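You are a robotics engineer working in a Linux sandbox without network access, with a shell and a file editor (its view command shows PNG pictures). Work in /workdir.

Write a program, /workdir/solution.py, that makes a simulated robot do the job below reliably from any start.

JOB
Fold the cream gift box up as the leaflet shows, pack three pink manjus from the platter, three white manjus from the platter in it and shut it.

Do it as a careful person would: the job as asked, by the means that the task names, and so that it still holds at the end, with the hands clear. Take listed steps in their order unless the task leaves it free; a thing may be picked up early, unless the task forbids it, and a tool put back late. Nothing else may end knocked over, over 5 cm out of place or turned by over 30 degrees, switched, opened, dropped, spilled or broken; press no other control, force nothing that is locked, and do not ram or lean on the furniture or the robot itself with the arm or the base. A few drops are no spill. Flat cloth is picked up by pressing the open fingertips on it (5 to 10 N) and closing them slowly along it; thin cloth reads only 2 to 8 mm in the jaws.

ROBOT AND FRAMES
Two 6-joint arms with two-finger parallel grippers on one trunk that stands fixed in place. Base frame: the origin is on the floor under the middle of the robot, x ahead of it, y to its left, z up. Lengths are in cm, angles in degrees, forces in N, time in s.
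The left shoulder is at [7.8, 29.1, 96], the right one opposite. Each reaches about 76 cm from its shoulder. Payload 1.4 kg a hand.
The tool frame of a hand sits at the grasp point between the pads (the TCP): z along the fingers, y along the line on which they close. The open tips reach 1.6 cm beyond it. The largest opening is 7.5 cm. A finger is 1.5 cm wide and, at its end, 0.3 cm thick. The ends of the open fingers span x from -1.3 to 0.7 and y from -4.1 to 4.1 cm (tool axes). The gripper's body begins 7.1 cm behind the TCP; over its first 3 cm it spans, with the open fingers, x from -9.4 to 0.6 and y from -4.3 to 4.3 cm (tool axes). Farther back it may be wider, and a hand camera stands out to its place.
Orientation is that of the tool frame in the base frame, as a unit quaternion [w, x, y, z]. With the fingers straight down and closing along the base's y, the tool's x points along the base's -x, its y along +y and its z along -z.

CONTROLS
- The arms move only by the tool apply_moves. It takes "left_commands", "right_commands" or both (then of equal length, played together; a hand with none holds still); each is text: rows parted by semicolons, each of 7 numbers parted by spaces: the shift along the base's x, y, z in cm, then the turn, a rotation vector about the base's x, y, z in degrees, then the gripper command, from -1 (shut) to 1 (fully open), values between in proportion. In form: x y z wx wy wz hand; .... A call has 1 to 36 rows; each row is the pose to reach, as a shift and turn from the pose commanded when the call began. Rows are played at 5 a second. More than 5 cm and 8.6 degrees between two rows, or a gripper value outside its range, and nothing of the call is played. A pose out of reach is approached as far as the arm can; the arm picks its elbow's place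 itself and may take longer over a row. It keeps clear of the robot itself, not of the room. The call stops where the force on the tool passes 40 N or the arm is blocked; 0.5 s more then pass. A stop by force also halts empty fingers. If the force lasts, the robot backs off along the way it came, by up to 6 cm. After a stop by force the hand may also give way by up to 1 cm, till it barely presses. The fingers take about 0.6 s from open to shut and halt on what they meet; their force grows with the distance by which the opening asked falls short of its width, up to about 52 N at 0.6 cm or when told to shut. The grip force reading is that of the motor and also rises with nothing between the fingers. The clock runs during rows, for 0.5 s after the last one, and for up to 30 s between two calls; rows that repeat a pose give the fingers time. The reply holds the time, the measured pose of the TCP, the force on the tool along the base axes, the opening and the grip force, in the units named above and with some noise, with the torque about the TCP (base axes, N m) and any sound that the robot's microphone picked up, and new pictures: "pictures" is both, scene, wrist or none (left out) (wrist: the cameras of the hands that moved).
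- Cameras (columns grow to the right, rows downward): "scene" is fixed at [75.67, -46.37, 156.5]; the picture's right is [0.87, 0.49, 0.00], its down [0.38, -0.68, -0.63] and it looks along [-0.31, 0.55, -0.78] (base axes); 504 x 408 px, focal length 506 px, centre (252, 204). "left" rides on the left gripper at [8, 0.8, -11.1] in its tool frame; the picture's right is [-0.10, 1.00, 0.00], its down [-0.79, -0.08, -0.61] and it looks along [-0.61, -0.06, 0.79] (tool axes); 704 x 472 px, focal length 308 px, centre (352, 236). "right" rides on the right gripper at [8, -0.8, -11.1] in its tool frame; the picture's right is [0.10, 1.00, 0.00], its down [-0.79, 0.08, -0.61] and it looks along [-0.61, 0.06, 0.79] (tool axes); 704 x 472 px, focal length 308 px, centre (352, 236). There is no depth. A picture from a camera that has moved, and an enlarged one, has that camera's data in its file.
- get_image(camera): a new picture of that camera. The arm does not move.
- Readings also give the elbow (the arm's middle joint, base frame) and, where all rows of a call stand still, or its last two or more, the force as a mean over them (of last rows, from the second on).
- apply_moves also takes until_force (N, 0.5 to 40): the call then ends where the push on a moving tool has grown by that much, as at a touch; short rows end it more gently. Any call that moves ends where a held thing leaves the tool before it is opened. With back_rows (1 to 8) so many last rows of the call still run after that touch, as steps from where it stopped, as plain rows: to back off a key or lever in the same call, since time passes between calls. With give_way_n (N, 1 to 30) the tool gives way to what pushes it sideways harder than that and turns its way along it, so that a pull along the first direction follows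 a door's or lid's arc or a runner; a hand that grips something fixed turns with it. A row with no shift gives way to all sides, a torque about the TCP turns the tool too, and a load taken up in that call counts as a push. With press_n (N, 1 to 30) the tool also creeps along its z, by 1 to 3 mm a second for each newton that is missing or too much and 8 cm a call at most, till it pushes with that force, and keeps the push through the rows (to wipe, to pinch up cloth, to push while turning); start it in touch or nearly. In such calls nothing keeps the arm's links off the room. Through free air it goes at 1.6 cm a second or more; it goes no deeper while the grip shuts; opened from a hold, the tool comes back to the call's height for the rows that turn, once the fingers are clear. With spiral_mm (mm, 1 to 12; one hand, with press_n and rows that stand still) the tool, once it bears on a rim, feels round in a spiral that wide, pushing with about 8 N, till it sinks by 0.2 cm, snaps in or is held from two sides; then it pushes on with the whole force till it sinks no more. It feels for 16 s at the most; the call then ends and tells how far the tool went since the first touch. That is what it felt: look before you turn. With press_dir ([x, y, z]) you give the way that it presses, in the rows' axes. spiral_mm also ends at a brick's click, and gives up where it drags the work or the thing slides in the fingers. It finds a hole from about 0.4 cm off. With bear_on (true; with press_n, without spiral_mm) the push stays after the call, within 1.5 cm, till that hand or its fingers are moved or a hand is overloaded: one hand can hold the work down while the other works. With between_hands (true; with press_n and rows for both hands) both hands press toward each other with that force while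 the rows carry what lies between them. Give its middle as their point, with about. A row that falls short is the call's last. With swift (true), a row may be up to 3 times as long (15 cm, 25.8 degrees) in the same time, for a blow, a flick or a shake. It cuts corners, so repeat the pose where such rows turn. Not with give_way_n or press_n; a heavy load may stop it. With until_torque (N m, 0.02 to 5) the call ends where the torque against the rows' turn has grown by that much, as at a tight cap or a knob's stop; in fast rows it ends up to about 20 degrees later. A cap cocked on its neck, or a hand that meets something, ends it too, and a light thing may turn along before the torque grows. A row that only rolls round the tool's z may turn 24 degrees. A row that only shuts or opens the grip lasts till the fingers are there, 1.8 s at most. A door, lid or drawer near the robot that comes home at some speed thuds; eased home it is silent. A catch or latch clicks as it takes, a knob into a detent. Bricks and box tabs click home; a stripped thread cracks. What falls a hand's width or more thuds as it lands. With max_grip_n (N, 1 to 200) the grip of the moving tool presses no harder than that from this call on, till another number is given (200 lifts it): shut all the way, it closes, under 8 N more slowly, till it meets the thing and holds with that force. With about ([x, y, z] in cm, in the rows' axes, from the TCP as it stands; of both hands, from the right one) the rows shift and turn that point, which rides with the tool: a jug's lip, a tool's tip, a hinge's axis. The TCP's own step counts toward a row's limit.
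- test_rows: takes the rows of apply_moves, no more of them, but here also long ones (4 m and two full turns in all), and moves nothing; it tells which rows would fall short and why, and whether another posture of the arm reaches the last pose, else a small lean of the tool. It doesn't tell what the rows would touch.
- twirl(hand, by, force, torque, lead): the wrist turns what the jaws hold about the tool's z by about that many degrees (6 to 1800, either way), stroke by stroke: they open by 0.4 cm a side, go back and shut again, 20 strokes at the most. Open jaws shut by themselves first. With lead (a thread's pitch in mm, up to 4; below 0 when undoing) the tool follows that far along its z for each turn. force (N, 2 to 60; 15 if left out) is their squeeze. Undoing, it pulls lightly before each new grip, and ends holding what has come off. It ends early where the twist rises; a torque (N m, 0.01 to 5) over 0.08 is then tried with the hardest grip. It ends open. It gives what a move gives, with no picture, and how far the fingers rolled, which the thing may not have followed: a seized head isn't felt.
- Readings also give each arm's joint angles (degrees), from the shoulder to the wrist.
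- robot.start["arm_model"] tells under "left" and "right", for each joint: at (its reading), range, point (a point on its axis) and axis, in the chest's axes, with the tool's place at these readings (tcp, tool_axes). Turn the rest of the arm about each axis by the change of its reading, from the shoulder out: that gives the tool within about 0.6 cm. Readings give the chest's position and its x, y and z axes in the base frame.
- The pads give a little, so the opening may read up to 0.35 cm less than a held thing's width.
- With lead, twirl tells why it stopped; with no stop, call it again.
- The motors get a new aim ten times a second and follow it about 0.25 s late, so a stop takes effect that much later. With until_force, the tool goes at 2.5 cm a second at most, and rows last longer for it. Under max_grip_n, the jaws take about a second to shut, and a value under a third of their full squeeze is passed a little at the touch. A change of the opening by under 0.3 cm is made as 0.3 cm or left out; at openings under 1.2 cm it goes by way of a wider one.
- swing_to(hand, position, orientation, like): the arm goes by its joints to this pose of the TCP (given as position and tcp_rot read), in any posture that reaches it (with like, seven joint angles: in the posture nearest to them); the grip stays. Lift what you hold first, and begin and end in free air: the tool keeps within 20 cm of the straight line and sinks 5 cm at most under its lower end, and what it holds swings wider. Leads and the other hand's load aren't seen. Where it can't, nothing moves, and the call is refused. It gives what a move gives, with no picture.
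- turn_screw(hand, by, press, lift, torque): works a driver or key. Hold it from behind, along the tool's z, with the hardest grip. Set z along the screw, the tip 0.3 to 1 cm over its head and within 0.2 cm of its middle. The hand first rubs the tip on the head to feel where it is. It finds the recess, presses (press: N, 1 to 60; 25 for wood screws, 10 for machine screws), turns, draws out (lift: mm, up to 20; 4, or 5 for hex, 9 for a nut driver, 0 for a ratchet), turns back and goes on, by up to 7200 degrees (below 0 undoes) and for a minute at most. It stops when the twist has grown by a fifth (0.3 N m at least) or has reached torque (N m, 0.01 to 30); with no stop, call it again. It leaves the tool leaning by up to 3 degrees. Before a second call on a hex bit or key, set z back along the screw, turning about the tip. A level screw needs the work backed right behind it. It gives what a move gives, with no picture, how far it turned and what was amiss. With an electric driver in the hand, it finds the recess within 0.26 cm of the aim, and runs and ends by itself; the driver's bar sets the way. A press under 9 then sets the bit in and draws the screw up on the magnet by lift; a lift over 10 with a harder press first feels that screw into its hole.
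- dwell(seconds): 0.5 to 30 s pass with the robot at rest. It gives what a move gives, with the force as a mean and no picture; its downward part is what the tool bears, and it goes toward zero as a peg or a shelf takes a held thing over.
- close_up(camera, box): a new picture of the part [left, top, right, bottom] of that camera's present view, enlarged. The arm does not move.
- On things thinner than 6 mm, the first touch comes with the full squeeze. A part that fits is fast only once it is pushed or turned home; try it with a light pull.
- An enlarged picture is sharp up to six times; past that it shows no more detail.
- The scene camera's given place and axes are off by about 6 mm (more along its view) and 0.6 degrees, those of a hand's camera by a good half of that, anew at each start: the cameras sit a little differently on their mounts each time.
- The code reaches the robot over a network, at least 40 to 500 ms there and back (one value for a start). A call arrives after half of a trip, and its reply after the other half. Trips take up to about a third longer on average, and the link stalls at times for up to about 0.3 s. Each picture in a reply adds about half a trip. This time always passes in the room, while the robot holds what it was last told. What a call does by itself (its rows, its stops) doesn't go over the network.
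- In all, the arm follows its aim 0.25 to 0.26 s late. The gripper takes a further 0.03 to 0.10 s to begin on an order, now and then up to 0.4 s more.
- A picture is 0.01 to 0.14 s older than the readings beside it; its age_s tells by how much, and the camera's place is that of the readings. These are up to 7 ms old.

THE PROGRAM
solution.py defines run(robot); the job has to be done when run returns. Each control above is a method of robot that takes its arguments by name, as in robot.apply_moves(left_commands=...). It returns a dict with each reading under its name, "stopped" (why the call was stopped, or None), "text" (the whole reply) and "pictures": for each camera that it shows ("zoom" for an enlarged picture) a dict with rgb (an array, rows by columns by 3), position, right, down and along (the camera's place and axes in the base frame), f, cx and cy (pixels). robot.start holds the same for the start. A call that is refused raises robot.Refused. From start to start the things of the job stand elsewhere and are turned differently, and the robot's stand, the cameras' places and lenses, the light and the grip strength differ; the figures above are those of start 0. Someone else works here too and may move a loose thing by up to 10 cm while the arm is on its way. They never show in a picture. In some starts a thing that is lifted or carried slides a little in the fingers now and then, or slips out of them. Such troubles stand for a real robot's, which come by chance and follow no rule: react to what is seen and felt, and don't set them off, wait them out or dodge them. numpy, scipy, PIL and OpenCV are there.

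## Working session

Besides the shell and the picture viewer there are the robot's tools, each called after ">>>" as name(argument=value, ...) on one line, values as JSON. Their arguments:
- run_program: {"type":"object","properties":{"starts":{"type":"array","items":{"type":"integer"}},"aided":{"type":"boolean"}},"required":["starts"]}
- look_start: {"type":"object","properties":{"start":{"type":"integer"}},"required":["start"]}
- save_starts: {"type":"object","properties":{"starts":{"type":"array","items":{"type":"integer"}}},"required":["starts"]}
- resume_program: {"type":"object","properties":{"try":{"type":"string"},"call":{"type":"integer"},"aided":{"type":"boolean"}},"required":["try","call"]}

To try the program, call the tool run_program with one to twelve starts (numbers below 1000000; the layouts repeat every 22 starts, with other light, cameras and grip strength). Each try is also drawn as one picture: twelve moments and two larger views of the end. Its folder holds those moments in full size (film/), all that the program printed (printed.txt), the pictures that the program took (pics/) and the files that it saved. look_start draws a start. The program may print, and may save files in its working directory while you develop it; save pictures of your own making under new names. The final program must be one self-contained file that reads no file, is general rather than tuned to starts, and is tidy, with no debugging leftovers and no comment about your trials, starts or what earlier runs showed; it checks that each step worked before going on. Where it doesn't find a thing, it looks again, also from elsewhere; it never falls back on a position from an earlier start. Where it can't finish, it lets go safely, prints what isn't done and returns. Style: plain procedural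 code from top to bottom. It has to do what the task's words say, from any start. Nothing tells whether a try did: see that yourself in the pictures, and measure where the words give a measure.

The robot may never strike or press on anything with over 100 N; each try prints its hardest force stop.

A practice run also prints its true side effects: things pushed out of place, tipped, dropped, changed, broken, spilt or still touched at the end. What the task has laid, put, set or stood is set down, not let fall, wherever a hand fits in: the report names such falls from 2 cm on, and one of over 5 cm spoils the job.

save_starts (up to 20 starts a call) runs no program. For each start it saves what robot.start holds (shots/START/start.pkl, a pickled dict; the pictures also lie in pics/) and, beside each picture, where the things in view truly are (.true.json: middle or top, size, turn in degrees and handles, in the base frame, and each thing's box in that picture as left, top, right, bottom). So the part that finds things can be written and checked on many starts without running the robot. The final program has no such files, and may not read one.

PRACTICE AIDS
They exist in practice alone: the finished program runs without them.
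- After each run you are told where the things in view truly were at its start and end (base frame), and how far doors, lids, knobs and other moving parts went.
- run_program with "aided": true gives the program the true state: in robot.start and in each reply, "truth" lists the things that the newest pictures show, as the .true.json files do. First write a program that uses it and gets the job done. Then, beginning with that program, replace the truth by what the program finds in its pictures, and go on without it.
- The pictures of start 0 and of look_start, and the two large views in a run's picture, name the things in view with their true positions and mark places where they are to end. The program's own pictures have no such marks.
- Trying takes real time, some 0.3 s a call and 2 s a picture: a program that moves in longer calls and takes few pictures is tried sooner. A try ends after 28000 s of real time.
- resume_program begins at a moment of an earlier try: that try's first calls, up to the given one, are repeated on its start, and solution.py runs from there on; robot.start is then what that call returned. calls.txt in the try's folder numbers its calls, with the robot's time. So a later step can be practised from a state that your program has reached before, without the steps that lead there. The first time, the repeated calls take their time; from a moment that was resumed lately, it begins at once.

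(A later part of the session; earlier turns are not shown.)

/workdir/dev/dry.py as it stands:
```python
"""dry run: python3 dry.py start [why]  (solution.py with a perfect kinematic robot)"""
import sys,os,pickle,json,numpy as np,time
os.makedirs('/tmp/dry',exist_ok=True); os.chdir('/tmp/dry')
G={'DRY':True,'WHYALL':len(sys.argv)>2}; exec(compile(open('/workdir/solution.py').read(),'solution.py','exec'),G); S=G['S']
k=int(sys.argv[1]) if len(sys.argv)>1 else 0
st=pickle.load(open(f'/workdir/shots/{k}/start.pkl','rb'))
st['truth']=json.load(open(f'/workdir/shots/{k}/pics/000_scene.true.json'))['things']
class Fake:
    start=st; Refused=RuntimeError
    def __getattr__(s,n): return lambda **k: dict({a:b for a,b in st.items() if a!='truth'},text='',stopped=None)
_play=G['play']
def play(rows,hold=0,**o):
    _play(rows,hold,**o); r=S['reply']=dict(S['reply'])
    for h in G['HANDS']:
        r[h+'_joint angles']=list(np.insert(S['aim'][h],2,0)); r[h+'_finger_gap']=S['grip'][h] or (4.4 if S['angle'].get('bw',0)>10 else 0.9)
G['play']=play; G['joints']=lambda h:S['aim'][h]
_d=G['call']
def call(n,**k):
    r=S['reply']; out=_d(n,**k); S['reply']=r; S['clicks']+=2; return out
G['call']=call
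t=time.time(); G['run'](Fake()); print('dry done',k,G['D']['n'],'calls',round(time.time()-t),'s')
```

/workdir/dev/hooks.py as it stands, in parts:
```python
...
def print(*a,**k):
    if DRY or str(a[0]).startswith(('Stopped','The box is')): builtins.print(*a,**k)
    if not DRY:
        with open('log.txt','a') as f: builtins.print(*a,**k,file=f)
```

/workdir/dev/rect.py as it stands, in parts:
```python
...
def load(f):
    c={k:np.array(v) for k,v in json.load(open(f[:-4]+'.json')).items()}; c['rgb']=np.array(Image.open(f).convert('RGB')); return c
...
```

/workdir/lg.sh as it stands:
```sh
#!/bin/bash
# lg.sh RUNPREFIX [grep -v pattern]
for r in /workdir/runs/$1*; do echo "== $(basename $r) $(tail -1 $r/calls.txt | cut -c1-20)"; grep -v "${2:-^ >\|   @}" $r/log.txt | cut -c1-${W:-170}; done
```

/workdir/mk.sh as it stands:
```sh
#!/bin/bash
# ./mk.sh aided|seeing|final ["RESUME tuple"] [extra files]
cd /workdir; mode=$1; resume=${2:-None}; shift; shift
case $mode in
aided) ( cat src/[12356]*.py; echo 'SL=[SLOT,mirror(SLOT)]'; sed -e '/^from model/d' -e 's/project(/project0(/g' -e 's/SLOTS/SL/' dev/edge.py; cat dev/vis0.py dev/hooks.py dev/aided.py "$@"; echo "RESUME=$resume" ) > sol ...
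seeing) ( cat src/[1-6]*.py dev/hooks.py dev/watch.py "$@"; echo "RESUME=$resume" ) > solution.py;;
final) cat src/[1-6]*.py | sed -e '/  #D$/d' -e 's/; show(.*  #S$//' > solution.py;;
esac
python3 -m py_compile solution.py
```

```bash
cd /workdir; W=150 ./lg.sh 073_start0 '   @' | sed -n '1,200p' | grep -n -A22 'roll the front' | head -60; grep -h 'roll the front' runs/073*/log.txt | grep '>' | cut -c1-160
```

```text
49: > roll the front r c0.0 table1.9 p[0. -16. 8.] z[-0. 0.2] l c0.8 lbe1.6 p[-3. 2. 0.] z[-0.1 -0.3]
50-[227] raised R [-0.2 -8.9 7.9] e[-0.2 -0.3 -0.3] F[-0. -5. 1.] g3.9 fw=65 wt=5 ls=82 iw=67 box[ 1.  -0.1]-1
51-[231] roll 168 R [-0.1 -7.4 6.1] e[-0.1 -0.1 -0.2] F[-1. 0. 2.] g4.8 fw=72 wt=9 iw=88 box[ 1.  -0.1]-1
52-[234] roll 187 R [-0.2 -6.2 5.3] e[-0.2 0.4 0.1] F[-1. -0. 4.] g4.8 lfe=88 fw=84 iw=90 box[ 1.  -0.1]-1
53-[235] roll 205 R [-0.1 -5.9 4.1] e[-0.1 0.3 -0.1] F[-3. -4. 4.] g3.9 lfe=89 fw=89 iw=104 rfe=90 box[ 1.  -0.1]-1
54-[238] roll 220 R [-0.1 -6. 3.8] e[-0.1 0.1 0.4] F[-1. -2. 8.] g3.2 lfe=91 fw=90 wt=10 ls=83 iw=112 rfe=90 box[ 1.  -0.1]-1
55-   # 240 stopped in row 1 (right hand): the held thing left the tool; the commanded pose is now the measured one
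56-[240] slip L [-3.5 1.6 0.7] e[-0.2 -0.3 0.8] F[0. 0. 2.] g0.0 R [-0.4 -6.3 3.6] e[-0.5 -0.1 -0.1] F[0. 2. 0.] g2.7 lfe=90 wt=13 ls=85 iw=122 box[ 0.7 
57-[241] roll 234 R [-0.2 -6.4 3.1] e[-0.2 -0.1 0.3] F[-2. 1. 11.] g2.6 ls=86 iw=126 box[ 0.7 -0.1]-1
58-   # 242 stopped in row 1 (right hand): the held thing left the tool; the commanded pose is now the measured one
59-[242] slip L [-3.3 1.5 0.7] e[-0.1 -0.5 0.8] F[-0. 1. 1.] g0.0 R [-0.1 -6.5 2.9] e[-0. -0.1 -0.2] F[-0. 1. 0.] g2.4 wt=23 ls=86 box[ 0.5 -0.1]-1
60-[243] roll 245 R [-0.2 -6.6 2.5] e[-0.2 0. 0.1] F[-2. -2. 10.] g2.4  box[ 0.5 -0.1]-1
61-[244] pinch R [-0.2 -7.3 2.5] e[-0.2 -0.1 0.3] F[0. -3. 2.] g0.8 wt=56 ls=88 iw=123 box[ 0.5 -0.1]-1
62-[245] down R [-0.2 -7.3 2.5] e[-0.2 -0.1 0.6] F[1. 2. 5.] g0.9 wt=58 iw=121 box[ 0.5 -0.1]-1
63-[246] down R [-0.1 -7.3 2.4] e[-0.1 -0.1 0.5] F[-1. -2. 14.] g0.9 wt=59 iw=120 box[ 0.5 -0.1]-1
64-[247] down R [-0.1 -7.4 2.2] e[-0.1 -0.2 0.3] F[1. -0. 22.] g0.9  box[ 0.5 -0.1]-1
65-[248] down R [-0.3 -7.7 1.6] e[-0.3 -0.5 -0.3] F[1. -1. 27.] g0.9 wt=60 iw=119 box[ 0.5 -0.1]-1
66-[249] down R [0.1 -7.8 0.6] e[0.1 -0.6 -1.3] F[-1. -0. 28.] g0.9  box[ 0.5 -0.1]-1
67-Trying to lock the front wall: the tabs do not click
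68-   # 252 stopped in row 2 (right hand): the held thing left the tool; the commanded pose is now the measured one
69-While withdrawing: what was held has left the fingers
70-   # 254 left hand out of reach, approached as far as the arm can: row 7 (row 7: joint 4 at its end (1 is at the shoulder); short by 1.1 cm and 0.0 de
71-   # 255 left hand out of reach, approached as far as the arm can: row 1 (row 1: joint 4 at its end (1 is at the shoulder); short by 0.8 cm and 0.0 de
--
75: > roll the front r c0.1 table1.9 p[-0. -11. 9.] z[0. 0.2] l c0.8 lbe1.5 p[-3. 2. 0.] z[-0.1 -0.3]
76-[267] raised R [-0.1 -7.9 5.1] e[-0.1 -0.3 0.1] F[-1. -3. 2.] g4.5 lfe=103 fw=70 wt=35 ls=86 iw=78 rfe=87 box[ 0.9 -0.1]-0
77-[270] roll 205 R [-0. -6.4 4.5] e[-0. -0.2 0.3] F[0. -4. 9.] g4.1 lfe=117 fw=82 ls=92 rfe=89 box[ 0.9 -0.1]-0
78-[275] roll 220 R [-0.1 -6.1 4.4] e[-0.1 0. 1. ] F[0. -4. 19.] g3.5 fw=87 wt=17 iw=96 box[ 0.9 -0.1]-0
79-[280] roll 234 R [-0.1 -6. 4.3] e[-0.1 0.3 1.5] F[-0. -5. 18.] g3.5 fw=89 wt=16 iw=96 box[ 0.9 -0.1]-0
80-[285] roll 245 R [-0.1 -6. 4.3] e[-0.1 0.6 1.9] F[0. -1. 19.] g3.4 lfe=114 box[ 0.9 -0.1]-0
81-[286] pinch R [-0.1 -6.2 4.4] e[-0.1 1. 2.2] F[0. -0. 8.] g2.7 lfe=109 fw=91 wt=-4 iw=120 rfe=96 box[ 0.9 -0.1]-0
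82-[287] pinch R [-0.2 -6.2 4.6] e[-0.2 1. 2.4] F[0. -3. 4.] g2.5 lfe=107 iw=122 box[ 0.9 -0.1]-0
83-[288] pinch R [-0.2 -6.3 4.6] e[-0.2 0.9 2.4] F[1. -2. 1.] g2.5 wt=4 iw=115 rfe=90 box[ 0.9 -0.1]-0
84-[289] pinch R [-0.2 -6.3 4.6] e[-0.2 0.9 2.4] F[1. -3. 2.] g2.2 lfe=103 wt=-2 iw=124 rfe=93 box[ 0.9 -0. ]-0
85-Trying to lock the front wall: the inner wall does not close
86- = [296] look u21.7 v39.4 -45 q0.80 e[-0.1 -0. ] -0 rfe97 lfe107/85 fw50 wt38 iw117/75
87: > roll the front r c0.1 table1.9 p[-0. -10. 6.] z[0. 0.] l c1.1 lbe2.3 p[0. 4. 0.] z[0.1 -0.2]
88-[303] raised R [0.2 -7.9 5. ] e[0.2 0.1 2.7] F[3. -3. 11.] g2.6 fw=73 wt=21 iw=99 box[ 0.9 -0.1]-0
89-[308] roll 245 R [0.2 -7.5 4.9] e[0.2 -0.9 2.6] F[3. -5. 22.] g2.6 fw=75 wt=20 iw=100 rfe=95 box[ 0.9 -0.1]-0
90-Trying to lock the front wall: the right hand is held up
91- = [316] look u21.7 v39.4 -45 q0.81 e[-0.1 -0. ] -0 lfe111/85 fw51 wt38 iw117/75
92: > roll the front r c0.2 table1.9 p[3. -10. 6.] z[0. 0.] l c1.3 lbe1.6 p[0. 4. 0.] z[0.2 -0.5]
93-[323] raised R [2.7 -7.8 5. ] e[0.2 0.2 2.7] F[1. -6. 10.] g2.7 fw=74 iw=98 box[ 0.9 -0.1]-0
94-[328] roll 245 R [2.7 -7.3 5. ] e[0.2 -0.7 2.6] F[3. -4. 22.] g2.6 fw=78 wt=18 iw=100 rfe=93 box[ 0.9 -0.1]-0
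95-[329] pinch R [2.7 -7.2 5.2] e[0.2 -0. 3. ] F[1. -6. 12.] g1.9 fw=83 wt=6 iw=108 rfe=89 box[ 0.9 -0.1]-0
96-Trying to lock the front wall: the right hand is held up
97- = [337] look u21.7 v39.4 -45 q0.92 e[-0.1 0. ] -0 lfe111/85 fw53 wt10 iw78/75
98: > roll the front r c0.1 table1.9 p[0. -11. 10.] z[-0. 0.2] l c1.5 lbe2.5 p[-0. 5. 0.] z[0.1 -0.2]
99-[344] raised R [-0.3 -8.4 5.4] e[-0.3 -0.7 -0.4] F[1. -0. 2.] g4.8 lfe=87 fw=66 wt=20 iw=90 box[ 0.9 -0. ]-0
100-[349] roll 205 R [-0.1 -6.4 3.7] e[-0.1 -0.2 -0.4] F[-1. -0. 1.] g3.9 lfe=89 fw=84 wt=25 iw=103 box[ 0.9 -0. ]-0
101-[352] roll 220 R [0. -6.3 3.8] e[0. -0.2 0.4] F[-2. -1. 3.] g3.2 fw=86 iw=104 box[ 0.9 -0. ]-0
102-[353] roll 234 R [0.1 -6.4 3.1] e[0.1 -0. 0.3] F[-1. -6. 4.] g2.6 fw=89 wt=29 iw=114 box[ 0.9 -0. ]-0
103-[356] roll 245 R [0.1 -6.5 2.6] e[0.1 0.1 0.3] F[0. -2. 5.] g2.3 wt=31 iw=121 box[ 0.9 -0. ]-0
104-[357] pinch R [0.2 -7.1 2.7] e[0.2 0.1 0.5] F[-0. -0. 2.] g0.8 lfe=90 fw=91 wt=55 iw=123 box[ 0.9 -0. ]-0
105-[358] down R [-0. -7.1 2.7] e[-0. 0.1 0.8] F[-0. -3. 3.] g0.8 wt=57 iw=122 box[ 0.9 -0. ]-0
106-[359] down R [0.3 -7.3 2.4] e[0.3 -0.1 0.5] F[0. -1. 14.] g0.8 wt=58 box[ 0.9 -0. ]-0
107-[360] down R [0.1 -7.3 2.3] e[0.1 -0.1 0.4] F[-1. -1. 22.] g0.8 iw=121 box[ 0.9 -0. ]-0
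108-[361] down R [0.1 -7.6 2. ] e[0.1 -0.4 0.1] F[0. -2. 28.] g0.8 wt=59 box[ 0.9 -0. ]-0
109-[362] down R [-0. -7.9 1.6] e[-0. -0.7 -0.3] F[-1. 1. 32.] g0.8  box[ 0.9 -0. ]-0
110-Trying to lock the front wall: the tabs do not click
 > roll the front r c0.0 table1.9 p[0. -16. 8.] z[-0. 0.2] l c0.8 lbe1.6 p[-3. 2. 0.] z[-0.1 -0.3]
 > roll the front r c0.1 table1.9 p[-0. -11. 9.] z[0. 0.2] l c0.8 lbe1.5 p[-3. 2. 0.] z[-0.1 -0.3]
 > roll the front r c0.1 table1.9 p[-0. -10. 6.] z[0. 0.] l c1.1 lbe2.3 p[0. 4. 0.] z[0.1 -0.2]
 > roll the front r c0.2 table1.9 p[3. -10. 6.] z[0. 0.] l c1.3 lbe1.6 p[0. 4. 0.] z[0.2 -0.5]
 > roll the front r c0.1 table1.9 p[0. -11. 10.] z[-0. 0.2] l c1.5 lbe2.5 p[-0. 5. 0.] z[0.1 -0.2]
 > roll the front r c0.0 table1.9 p[-0. -16. 8.] z[0. 0.2] l c0.8 rbe1.4 p[-3. 2. 0.] z[-0.1 -0.3]
 > roll the front r c0.0 table1.9 p[-0. -16. 8.] z[-0. 0.2] l c0.4 lbe1.2 p[-3. 2. 0.] z[0.1 -0.2]
 > roll the front r c0.2 table1.9 p[3. -12. 12.] z[-0. 0.2] l c0.8 lbe1.5 p[-3. 2. 0.] z[-0.1 -0.3]
 > roll the front r c0.2 table1.9 p[-0. -12. 10.] z[0. 0.2] l c0.5 lbe1.2 p[-3. 2. 0.] z[0.1 -0.2]
 > roll the front r c0.1 table1.9 p[-0. -12. 12.] z[-0. 0.2] l c1.2 lbe2.4 p[-0. 4. 0.] z[0.1 -0.2]
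 > roll the front r c0.7 table1.9 p[2. -12. 10.] z[-0. 0.1] l c1.0 lbe1.6 p[-3. 2. 0.] z[-0.1 -0.3]
 > roll the front r c0.0 table1.9 p[-0. -16. 8.] z[0. 0.2] l c0.4 lbe1.2 p[-3. 2. 0.] z[0.1 -0.2]
 > roll the front r c0.2 table1.9 p[-0. -10. 6.] z[0. 0.] l c0.5 lbe1.2 p[-3. 2. 0.] z[0.1 -0.2]
 > roll the front r c0.1 table1.9 p[-0. -11. 9.] z[-0. 0.2] l c0.6 lbe1.2 p[-3. 2. 0.] z[0.1 -0.2]
 > roll the front r c0.6 table1.9 p[3. -11. 9.] z[-0. 0.2] l c0.7 lbe1.2 p[-3. 2. 0.] z[0.1 -0.2]
 > roll the front r c0.1 table1.9 p[0. -11. 9.] z[-0. 0.2] l c1.0 rbe2.0 p[-0. 4. 0.] z[0.1 -0.2]
 > roll the front r c0.0 table1.9 p[0. -16. 8.] z[-0. 0.2] l c0.4 lbe1.1 p[-3. 2. 0.] z[0.1 -0.2]
 > roll the front r c0.4 table1.9 p[0. -10. 6.] z[0. 0.] l c0.6 lbe1.1 p[-3. 2. 0.] z[0.1 -0.2]
 > roll the front r c0.4 table1.9 p[0. -10. 6.] z[0. 0.] l c0.5 lbe1.1 p[-3. 2. 0.] z[0.1 -0.2]
 > roll the front r c0.6 table1.9 p[-0. -10. 6.] z[0. 0.] l c1.1 lbe1.6 p[-0. 4. 0.] z[0.3 -0.1]
 > roll the front r c0.3 table1.9 p[0. -10. 6.] z[0. 0.] l c1.2 lbe1.6 p[-0. 4. 0.] z[0.3 -0.1]
```

```bash
cd /workdir; for s in 2 1 4 9 13; do W=175 ./lg.sh 073_start$s '   @\|stopped in row' | grep -m1 -A16 'roll the front'; echo; done 2>/dev/null | head -100
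```

```text
 > roll the front r c0.0 table1.9 p[-0. -16. 8.] z[-0. 0.2] l c0.4 lbe1.2 p[-3. 2. 0.] z[0.1 -0.2]
[218] raised R [-0.1 -9.1 7.8] e[-0.1 -0.4 -0.4] F[-1. -5. 0.] g3.8 wt=6 iw=70 fw=62 box[0.6 0.7]-0
[222] roll 168 R [-0.2 -7.5 6. ] e[-0.2 -0.2 -0.3] F[1. 0. 2.] g4.8 wt=9 iw=92 fw=68 box[0.6 0.7]-0
[223] roll 187 R [-0.1 -6.9 5.2] e[-0.1 -0.3 0. ] F[-0. -4. 3.] g4.8 iw=98 fw=73 box[0.6 0.7]-0
[228] roll 205 R [-0.1 -5.7 4.2] e[-0.1 0.5 0. ] F[-1. -3. 7.] g3.9 lfe=102 iw=99 fw=91 ls=84 rfe=97 box[0.6 0.7]-0
[229] roll 220 R [-0. -6. 3.4] e[-0. 0.1 -0. ] F[-1. -2. 5.] g3.2 lfe=91 wt=10 iw=116 rfe=91 box[0.6 0.7]-0
[231] slip L [-3.1 1.5 0.4] e[0.1 -0.3 0.5] F[0. 1. 0.] g0.0 R [-0.3 -6.2 3.5] e[-0.4 0. 0.2] F[-0. 1. 0.] g2.7 lfe=90 wt=16 iw=120 fw=90 rfe=90 box[0.5 0.8]-0
[232] roll 234 R [-0.1 -6.2 3.2] e[-0.1 0.1 0.4] F[-2. -3. 10.] g2.6 wt=15 iw=122 box[0.5 0.8]-0
[233] slip L [-3.1 1.6 0.4] e[-0. -0.3 0.5] F[0. -0. -0.] g0.0 R [-0.3 -6.2 3.5] e[-0.3 -0. 0.3] F[-1. 0. -0.] g2.4 iw=125 ls=86 box[0.4 0.8]-0
[234] slip L [-3. 1.6 0.4] e[0.1 0.1 0. ] F[-0. 0. 0.] g0.0 R [-0.4 -6.2 3.4] e[-0.1 0.3 0.6] F[-0. 1. 1.] g2.4 wt=14 iw=127 box[0.2 0.7]-0
[235] slip L [-2.9 1.5 0.4] e[0.1 -0.1 0. ] F[-1. 0. 1.] g0.0 R [-0.7 -6.3 3.4] e[-0.5 0. 0.3] F[-0. 1. 0.] g2.4  box[0.  0.8]-0
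[236] slip L [-2.7 1.8 0.4] e[0.2 0.2 0. ] F[-1. -0. 0.] g0.0 R [-0.7 -6.2 3.3] e[-0.2 0.2 0.3] F[0. 1. 1.] g2.4 wt=14 box[-0.1  0.8]-0
Trying to lock the front wall: what was held has left the fingers
   reset right [ 0.16  0.12 -0.07]
   reset left [ 0.01 -0.33 -0.15]
 = [246] look u20.7 v39.1 -46 q0.73 e[0. 0.] 0 rfe93 lfe93/89 fw69 wt3 iw25/76
 > roll the front r c0.2 table1.9 p[3. -12. 12.] z[-0. 0.2] l c0.8 lbe1.5 p[-3. 2. 0.] z[-0.1 -0.3]

 > roll the front r c0.0 table1.9 p[-0. -16. 8.] z[0. 0.2] l c0.8 rbe1.4 p[-3. 2. 0.] z[-0.1 -0.3]
[272] raised R [-0.1 -8.9 7.9] e[-0.1 -0.2 -0.3] F[-1. -4. 1.] g3.8 fw=64 wt=5 iw=69 box[0.9 1.1]-0
[276] roll 168 R [-0.1 -7.5 6. ] e[-0.1 -0.2 -0.3] F[-0. -0. 1.] g4.8 fw=72 wt=9 iw=88 box[0.9 1.1]-0
[277] roll 187 R [-0.2 -6.7 5.3] e[-0.2 -0.1 0.1] F[-0. -4. 2.] g4.8 fw=78 iw=93 box[0.9 1.1]-0
[282] roll 205 R [-0.1 -5.7 4.3] e[-0.1 0.5 0.1] F[-1. -0. 5.] g4.0 lfe=105 fw=90 iw=100 ls=86 box[0.9 1.1]-0
[283] roll 220 R [-0.1 -6.1 3.4] e[-0.1 0. -0.1] F[-2. -3. 5.] g3.2 lfe=91 wt=10 iw=117 ls=84 box[0.9 1.1]-0
[285] roll 234 R [-0.1 -6.2 3.2] e[-0.1 0.1 0.4] F[-1. -2. 10.] g2.9 lfe=90 wt=13 iw=121 box[0.9 1.1]-0
[288] slip L [-3.1 1.8 0.7] e[-0.1 -0.3 0.7] F[0. -1. 1.] g0.0 R [-0. -6.3 3. ] e[-0. 0.2 -0.1] F[-1. -0. 1.] g2.5 wt=17 iw=127 ls=86 box[0.8 1.1]1
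[289] slip L [-2.9 1.9 0.7] e[0.2 0.2 -0. ] F[-0. 1. 0.] g0.0 R [-0.4 -6.4 3. ] e[-0.2 -0. 0.3] F[0. -1. 0.] g2.4 wt=20 box[0.6 1.1]1
[290] roll 245 R [-0.3 -6.5 2.6] e[-0.3 0.2 0.2] F[-1. -3. 10.] g2.4  box[0.6 1.1]1
[291] pinch R [-0.3 -7.1 2.8] e[-0.3 0.1 0.6] F[-1. 2. 4.] g0.8 fw=91 wt=54 iw=124 ls=87 box[0.6 1.1]1
[292] down R [-0.1 -7.1 2.7] e[-0.1 0.1 0.8] F[-1. -2. 2.] g0.9 wt=56 iw=122 box[0.6 1.1]1
[293] down R [-0.3 -7.2 2.4] e[-0.3 -0. 0.5] F[-1. 1. 14.] g0.9 wt=58 iw=121 box[0.6 1.1]1
[294] down R [-0.4 -7.4 2.3] e[-0.4 -0.2 0.4] F[1. 1. 21.] g0.8 wt=60 iw=120 box[0.6 1.1]1
[295] down R [-0.5 -7.6 2. ] e[-0.5 -0.4 0.1] F[-1. 2. 28.] g0.9  box[0.6 1.1]1
[296] down R [-0.4 -7.9 1.5] e[-0.4 -0.7 -0.4] F[-1. 0. 29.] g0.9 wt=60 iw=119 box[0.6 1.1]1
Trying to lock the front wall: the tabs do not click

 > roll the front r c0.0 table1.9 p[-0. -16. 8.] z[0. 0.2] l c0.4 lbe1.2 p[-3. 2. 0.] z[0.1 -0.2]
[246] raised R [-0.2 -9. 8.1] e[-0.2 -0.3 -0.3] F[1. -5. -0.] g3.7 iw=66 wt=6 fw=62 box[0.2 0.4]-0
[250] roll 168 R [-0.1 -7.6 6.1] e[-0.1 -0.3 -0.3] F[-0. -0. 1.] g4.8 iw=92 wt=9 fw=66 box[0.2 0.4]-0
[251] roll 187 R [-0.1 -6.8 5.2] e[-0.1 -0.2 0. ] F[-1. -5. 3.] g4.8 iw=99 fw=72 box[0.2 0.4]-0
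[256] roll 205 R [-0. -6. 3.9] e[-0. 0.2 -0.3] F[-2. -1. 3.] g3.9 iw=109 fw=88 rfe=89 box[0.2 0.4]-0
[257] roll 220 R [0. -6.2 3.6] e[0. -0. 0.1] F[0. -4. 5.] g3.2 iw=117 fw=89 box[0.2 0.4]-0
[259] slip L [-3.4 1.6 0.5] e[-0.2 -0.3 0.3] F[1. 0. 0.] g0.0 R [-0. -6. 3.5] e[-0.2 0.1 0.2] F[1. 0. 1.] g2.8 iw=122 wt=13 ls=85 box[0.1 0.5]-0
[260] slip L [-3.3 1.6 0.4] e[0.1 0.1 -0. ] F[0. 1. -1.] g0.0 R [-0.3 -6.1 3.5] e[-0.2 -0. 0.1] F[1. 0. 0.] g2.8  box[0.1 0.5]-0
[261] slip L [-3.2 1.6 0.4] e[0.2 -0.1 0. ] F[1. -0. 1.] g0.0 R [-0.3 -6.1 3.5] e[-0.2 0. 0.2] F[0. -0. 1.] g2.8 iw=123 wt=12 box[0.1 0.5]-0
[262] roll 234 R [-0. -6.1 3. ] e[-0. 0.3 0.2] F[-1. 1. 8.] g2.8 iw=125 wt=13 box[0.1 0.5]-0
[263] slip L [-3.4 1.5 0.5] e[-0.1 -0.5 0.3] F[1. 0. 1.] g0.0 R [-0. -6.2 3. ] e[-0.1 -0.1 0.1] F[-0. -1. 1.] g2.4 iw=126 wt=19 ls=86 box[0.1 0.5]-0
[266] roll 245 R [-0. -6.4 2.6] e[-0. 0.2 0.2] F[-0. -2. 7.] g2.4 wt=21 fw=90 lfe=90 box[0.1 0.5]-0
[267] pinch R [-0.1 -7. 2.6] e[-0.1 0.2 0.4] F[0. 3. 3.] g0.9 iw=125 wt=53 ls=87 box[0.1 0.5]-0
[268] down R [-0.1 -7. 2.6] e[-0.1 0.2 0.7] F[-1. -0. 2.] g0.9 iw=122 wt=57 box[0.1 0.5]-0
[269] down R [-0. -7.1 2.3] e[-0. 0.1 0.4] F[-0. 3. 14.] g0.9 iw=120 wt=59 box[0.1 0.5]-0
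[270] down R [-0.1 -7.2 2.1] e[-0.1 -0. 0.2] F[1. 1. 20.] g0.9  box[0.1 0.5]-0
[271] down R [0. -7.5 0.4] e[0. -0.3 -1.5] F[-1. 2. 21.] g0.9 iw=119 wt=60 box[0.1 0.5]-0

 > roll the front r c0.0 table1.9 p[0. -16. 8.] z[-0. 0.2] l c0.4 lbe1.1 p[-3. 2. 0.] z[0.1 -0.2]
[287] raised R [-0.1 -9. 7.9] e[-0.1 -0.3 -0.3] F[-1. -4. 1.] g3.9 fw=68 wt=4 iw=63 box[0.3 1.2]0
[291] roll 168 R [-0.1 -7.5 6.1] e[-0.1 -0.2 -0.3] F[-1. -3. 1.] g4.8 fw=74 wt=9 iw=85 box[0.3 1.2]0
[292] roll 187 R [-0.2 -6.5 5.1] e[-0.2 0.1 -0. ] F[-1. -3. 4.] g4.8 fw=84 iw=91 rfe=88 box[0.3 1.2]0
[293] roll 205 R [-0.2 -6.1 4.5] e[-0.2 0.1 0.3] F[-1. -3. 6.] g3.9 lfe=98 fw=87 ls=83 iw=96 box[0.3 1.2]0
[295] roll 220 R [-0.1 -6.1 3.8] e[-0.1 0.1 0.3] F[-0. -2. 7.] g3.2 lfe=92 fw=91 wt=11 iw=110 rfe=91 box[0.3 1.2]0
[297] slip L [-3.3 1.5 0.3] e[-0.3 -0.3 0.3] F[1. 0. -0.] g0.0 R [0.1 -6. 3.4] e[0. 0.2 -0.2] F[0. -1. 1.] g2.9 lfe=90 ls=84 wt=16 iw=118 rfe=90 box[0.2 1.2]0
[301] roll 234 R [-0.1 -6. 2.3] e[-0.1 0.4 -0.4] F[-2. 1. 6.] g2.8 ls=86 wt=18 iw=125 box[0.1 1.5]0
[302] roll 245 R [-0.1 -6.2 2.3] e[-0.1 0.4 -0.1] F[-1. -1. 6.] g2.3 wt=24 iw=127 box[0.1 1.5]0
[303] pinch R [-0.2 -6.8 2.3] e[-0.2 0.4 0.1] F[1. 2. 5.] g0.8 ls=88 wt=56 iw=123 box[0.1 1.5]0
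[304] down R [-0.2 -6.7 2.3] e[-0.2 0.5 0.4] F[0. -2. 4.] g0.9 wt=58 iw=121 box[0.1 1.5]0
[305] down R [-0.4 -7. 2. ] e[-0.4 0.2 0.1] F[1. -0. 14.] g0.9 wt=59 iw=120 box[0.1 1.5]0
[306] down R [-0.6 -7.3 1.7] e[-0.6 -0.1 -0.2] F[0. 2. 20.] g0.9  box[0.1 1.5]0
[307] down R [-0.4 -7.6 -0.4] e[-0.4 -0.4 -2.3] F[-1. 4. 19.] g0.9 wt=61 iw=119 box[0.2 1.5]0
[308] down R [-0.4 -7.6 -0.7] e[-0.4 -0.4 -2.6] F[-1. 4. 24.] g0.9  box[0.2 1.5]0
Trying to lock the front wall: the tabs do not click
   reset right [ 0.28 -0.02  0.28]

 > roll the front r c0.0 table1.9 p[-0. -16. 8.] z[0. 0.2] l c0.8 rbe1.4 p[-3. 2. 0.] z[-0.1 -0.3]
[272] raised R [-0.1 -8.9 7.9] e[-0.1 -0.2 -0.3] F[-1. -4. 1.] g3.8 fw=64 wt=5 iw=69 box[0.9 1.1]-0
[276] roll 168 R [-0.1 -7.5 6. ] e[-0.1 -0.2 -0.3] F[-0. -0. 1.] g4.8 fw=72 wt=9 iw=88 box[0.9 1.1]-0
[277] roll 187 R [-0.2 -6.7 5.3] e[-0.2 -0.1 0.1] F[-0. -4. 2.] g4.8 fw=78 iw=93 box[0.9 1.1]-0
[282] roll 205 R [-0.1 -5.7 4.3] e[-0.1 0.5 0.1] F[-1. -0. 5.] g4.0 lfe=105 fw=90 iw=100 ls=86 box[0.9 1.1]-0
[283] roll 220 R [-0.1 -6.1 3.4] e[-0.1 0. -0.1] F[-2. -3. 5.] g3.2 lfe=91 wt=10 iw=117 ls=84 box[0.9 1.1]-0
[285] roll 234 R [-0.1 -6.2 3.2] e[-0.1 0.1 0.4] F[-1. -2. 10.] g2.9 lfe=90 wt=13 iw=121 box[0.9 1.1]-0
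[288] slip L [-3.1 1.8 0.7] e[-0.1 -0.3 0.7] F[0. -1. 1.] g0.0 R [-0. -6.3 3. ] e[-0. 0.2 -0.1] F[-1. -0. 1.] g2.5 wt=17 iw=127 ls=86 box[0.8 1.1]1
[289] slip L [-2.9 1.9 0.7] e[0.2 0.2 -0. ] F[-0. 1. 0.] g0.0 R [-0.4 -6.4 3. ] e[-0.2 -0. 0.3] F[0. -1. 0.] g2.4 wt=20 box[0.6 1.1]1
[290] roll 245 R [-0.3 -6.5 2.6] e[-0.3 0.2 0.2] F[-1. -3. 10.] g2.4  box[0.6 1.1]1
[291] pinch R [-0.3 -7.1 2.8] e[-0.3 0.1 0.6] F[-1. 2. 4.] g0.8 fw=91 wt=54 iw=124 ls=87 box[0.6 1.1]1
[292] down R [-0.1 -7.1 2.7] e[-0.1 0.1 0.8] F[-1. -2. 2.] g0.9 wt=56 iw=122 box[0.6 1.1]1
[293] down R [-0.3 -7.2 2.4] e[-0.3 -0. 0.5] F[-1. 1. 14.] g0.9 wt=58 iw=121 box[0.6 1.1]1
[294] down R [-0.4 -7.4 2.3] e[-0.4 -0.2 0.4] F[1. 1. 21.] g0.8 wt=60 iw=120 box[0.6 1.1]1
[295] down R [-0.5 -7.6 2. ] e[-0.5 -0.4 0.1] F[-1. 2. 28.] g0.9  box[0.6 1.1]1
[296] down R [-0.4 -7.9 1.5] e[-0.4 -0.7 -0.4] F[-1. 0. 29.] g0.9 wt=60 iw=119 box[0.6 1.1]1
Trying to lock the front wall: the tabs do not click
```

```bash
cd /workdir; cat dev/t8.py; python3 - <<'E'
import json,numpy as np
for k in range(22):
    T=json.load(open(f'shots/{k}/pics/000_scene.true.json'))['things']
    b=[t for t in T if t['name']=='cream gift box'][0]
    M=np.mean([t['centre'] for t in T if 'manju' in t['name']],0)
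    f=lambda c:((c[0]-c[1])/2**.5,(c[0]+c[1])/2**.5)
    print(k,'box %.1f %.1f'%f(b['centre']),'yaw %.0f'%b['yaw'],'platter %.1f %.1f'%f(M))
E
```

```text
import sys,re
src=open('/workdir/dev/dry.py').read().replace("t=time.time(); G['run']","#")
args=sys.argv[2:]; sys.argv=sys.argv[:2]; exec(src)
G['begin'](Fake()); G['note'](st); _p=G['print']; G['print']=lambda *a,**k:None; G['survey']()
class Got(Exception): pass
def tp(options,*a,**k):
    o,B=S['box']
    for cost,h,path,touch in options:
        if path[5]['angle'][NAME[0]+'s']!=84: continue
        s=''
        for w in path[:-2]:
            G['WHY'][0]=(0,'x'); r,_=G['rate'](h,[w],touch); s+=' x' if r<-50 else f" {G['WHY'][0][1][:2]}{r:.1f}" if r<1 else ' .'
        print(h[0],'cam',(path[0]['R'][:,0]@B).round(1),'end',path[-3]['angle'][NAME],s) if s.count('x')<4 else 0
    raise Got
G['take_places']=tp
NAME=args[0]
for a in args[1:]:
    u,v=map(float,a.split(',')); print(a)
    S['box']=G['BEARING']@[u,v,72],G['BEARING']; S['angle']=dict(ls=82,rs=84)
    try: G['fold_ear'](NAME,150)
    except Got: pass
0 box 17.7 40.0 yaw -46 platter 48.0 37.5
1 box 14.4 39.1 yaw -50 platter 43.0 37.5
2 box 22.0 39.2 yaw -40 platter 53.0 37.5
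3 box 18.4 43.8 yaw -45 platter 48.0 42.5
4 box 9.3 39.5 yaw -49 platter 43.0 37.5
5 box 20.7 38.4 yaw -42 platter 53.0 37.5
6 box 6.3 39.2 yaw -54 platter 38.0 37.5
7 box 10.0 37.8 yaw -45 platter 38.0 37.5
8 box 22.9 39.5 yaw -50 platter 53.0 37.5
9 box 14.6 38.2 yaw -44 platter 43.0 37.5
10 box 16.5 39.2 yaw -50 platter 48.0 37.5
11 box 13.4 39.7 yaw -45 platter 43.0 37.5
12 box 14.4 39.6 yaw -44 platter 43.0 37.5
13 box 15.7 38.3 yaw -45 platter 43.0 37.5
14 box 20.0 37.7 yaw -45 platter 48.0 37.5
15 box 17.3 39.2 yaw -39 platter 48.0 37.5
16 box 21.1 40.1 yaw -60 platter 53.0 37.5
17 box 20.5 38.5 yaw -48 platter 48.0 37.5
18 box 11.0 51.1 yaw -43 platter 43.0 47.5
19 box 21.4 38.5 yaw -45 platter 48.0 37.5
20 box 5.2 45.0 yaw -33 platter 38.0 42.5
21 box 7.8 45.0 yaw -56 platter 38.0 42.5
```

```bash
cd /workdir; ./mk.sh seeing; cd dev; OMP_NUM_THREADS=1 python3 t8.py 7 lfe 19.3,38 2>&1 | cut -c1-170
```

```text
19.3,38
l cam [-0.1  0.9  0.5] end 150.0  ro-3.2 ro-3.3 ro-3.3 ro-0.8 . . . . . . . . .
l cam [-0.1  0.9  0.5] end 105.0  ro-3.2 ro-3.3 ro-3.3 ro-0.9 ro-0.4 . . . . . . . .
l cam [-0.1  0.9  0.4] end 150.0  ro-3.2 ro-2.5 ro-2.5 ro-1.8 ro0.8 . . . . . . . .
l cam [-0.1  0.9  0.4] end 105.0  ro-3.2 ro-2.5 ro-2.5 ro-2.1 ro-0.9 . . . . . . . .
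l cam [-0.   1.   0.3] end 150.0  ro-3.1 ro-3.1 ro-3.1 ro-1.8 ro0.9 . . . . . . . .
l cam [-0.   1.   0.3] end 105.0  ro-3.1 ro-3.1 ro-3.1 ro-2.5 ro-0.8 . . . . . . . .
l cam [-0.   1.   0.1] end 150.0  ro-2.8 ro-3.1 ro-3.1 ro-1.4 . . . . . . . . .
l cam [-0.   1.   0.1] end 105.0  ro-2.8 ro-3.1 ro-3.1 ro-2.1 ro-0.5 . . . . . . . .
l cam [-0.  1.  0.] end 150.0  ro-2.3 ro-2.8 ro-2.8 ro-1.0 . . . . . . . . .
l cam [-0.  1.  0.] end 105.0  ro-2.3 ro-2.8 ro-2.8 ro-1.5 ro-0.1 . . . . . . . .
l cam [ 0.   1.  -0.1] end 150.0  ro-0.9 ro-2.0 ro-2.0 ro-0.4 . . . . . . . . .
l cam [ 0.   1.  -0.1] end 105.0  ro-0.9 ro-2.0 ro-2.0 ro-0.9 ro0.3 . . . . . . . .
l cam [ 0.   1.  -0.3] end 150.0  ro0.4 ro-1.1 ro-1.2 ro0.2 . . . . . . . ro1.0 .
l cam [ 0.   1.  -0.3] end 105.0  ro0.4 ro-1.1 ro-1.2 ro-0.2 ro0.8 . . . . . . . .
l cam [ 0.1  0.9 -0.4] end 150.0  . ro-0.2 ro-0.4 ro0.8 . . . . . . ro0.4 ro0.1 ro0.4
l cam [ 0.1  0.9 -0.4] end 105.0  . ro-0.2 ro-0.4 ro0.5 . . . . . . . . .
l cam [ 0.1  0.9 -0.5] end 150.0  . ro0.6 ro0.4 . . . . . . ro0.8 ro-0.1 ro-0.4 ro-0.1
l cam [ 0.1  0.9 -0.5] end 105.0  . ro0.6 ro0.4 . . . . . . . . . ro0.8
r cam [ 0.1 -0.9 -0.5] end 150.0  ro-2.9 ro-2.9 ro-2.9 ro0.1 . . . . . . x x x
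r cam [ 0.1 -0.9 -0.5] end 105.0  ro-2.9 ro-2.9 ro-2.9 ro-1.0 . . . . . . . . .
r cam [ 0.1 -0.9 -0.4] end 150.0  ro-1.4 ro-2.9 ro-2.9 ro0.3 . . . . . . x x x
r cam [ 0.1 -0.9 -0.4] end 105.0  ro-1.4 ro-2.9 ro-2.9 ro-0.8 . . . . . . . . .
r cam [ 0.  -1.  -0.3] end 150.0  ro0.5 ro-2.8 ro-2.8 ro0.7 . . . . . . . x x
r cam [ 0.  -1.  -0.3] end 105.0  ro0.5 ro-2.8 ro-2.8 ro-0.3 . . . . . . . . .
r cam [ 0.  -1.  -0.1] end 150.0  . ro-1.4 ro-1.4 . . . . . . . . x x
r cam [ 0.  -1.  -0.1] end 105.0  . ro-1.4 ro-1.4 ro0.7 . . . . . . . . .
r cam [ 0. -1.  0.] end 150.0  . ro0.3 ro0.3 . . . . . . . . x x
r cam [ 0. -1.  0.] end 105.0  . ro0.3 ro0.3 . . . . . . . . . .
```

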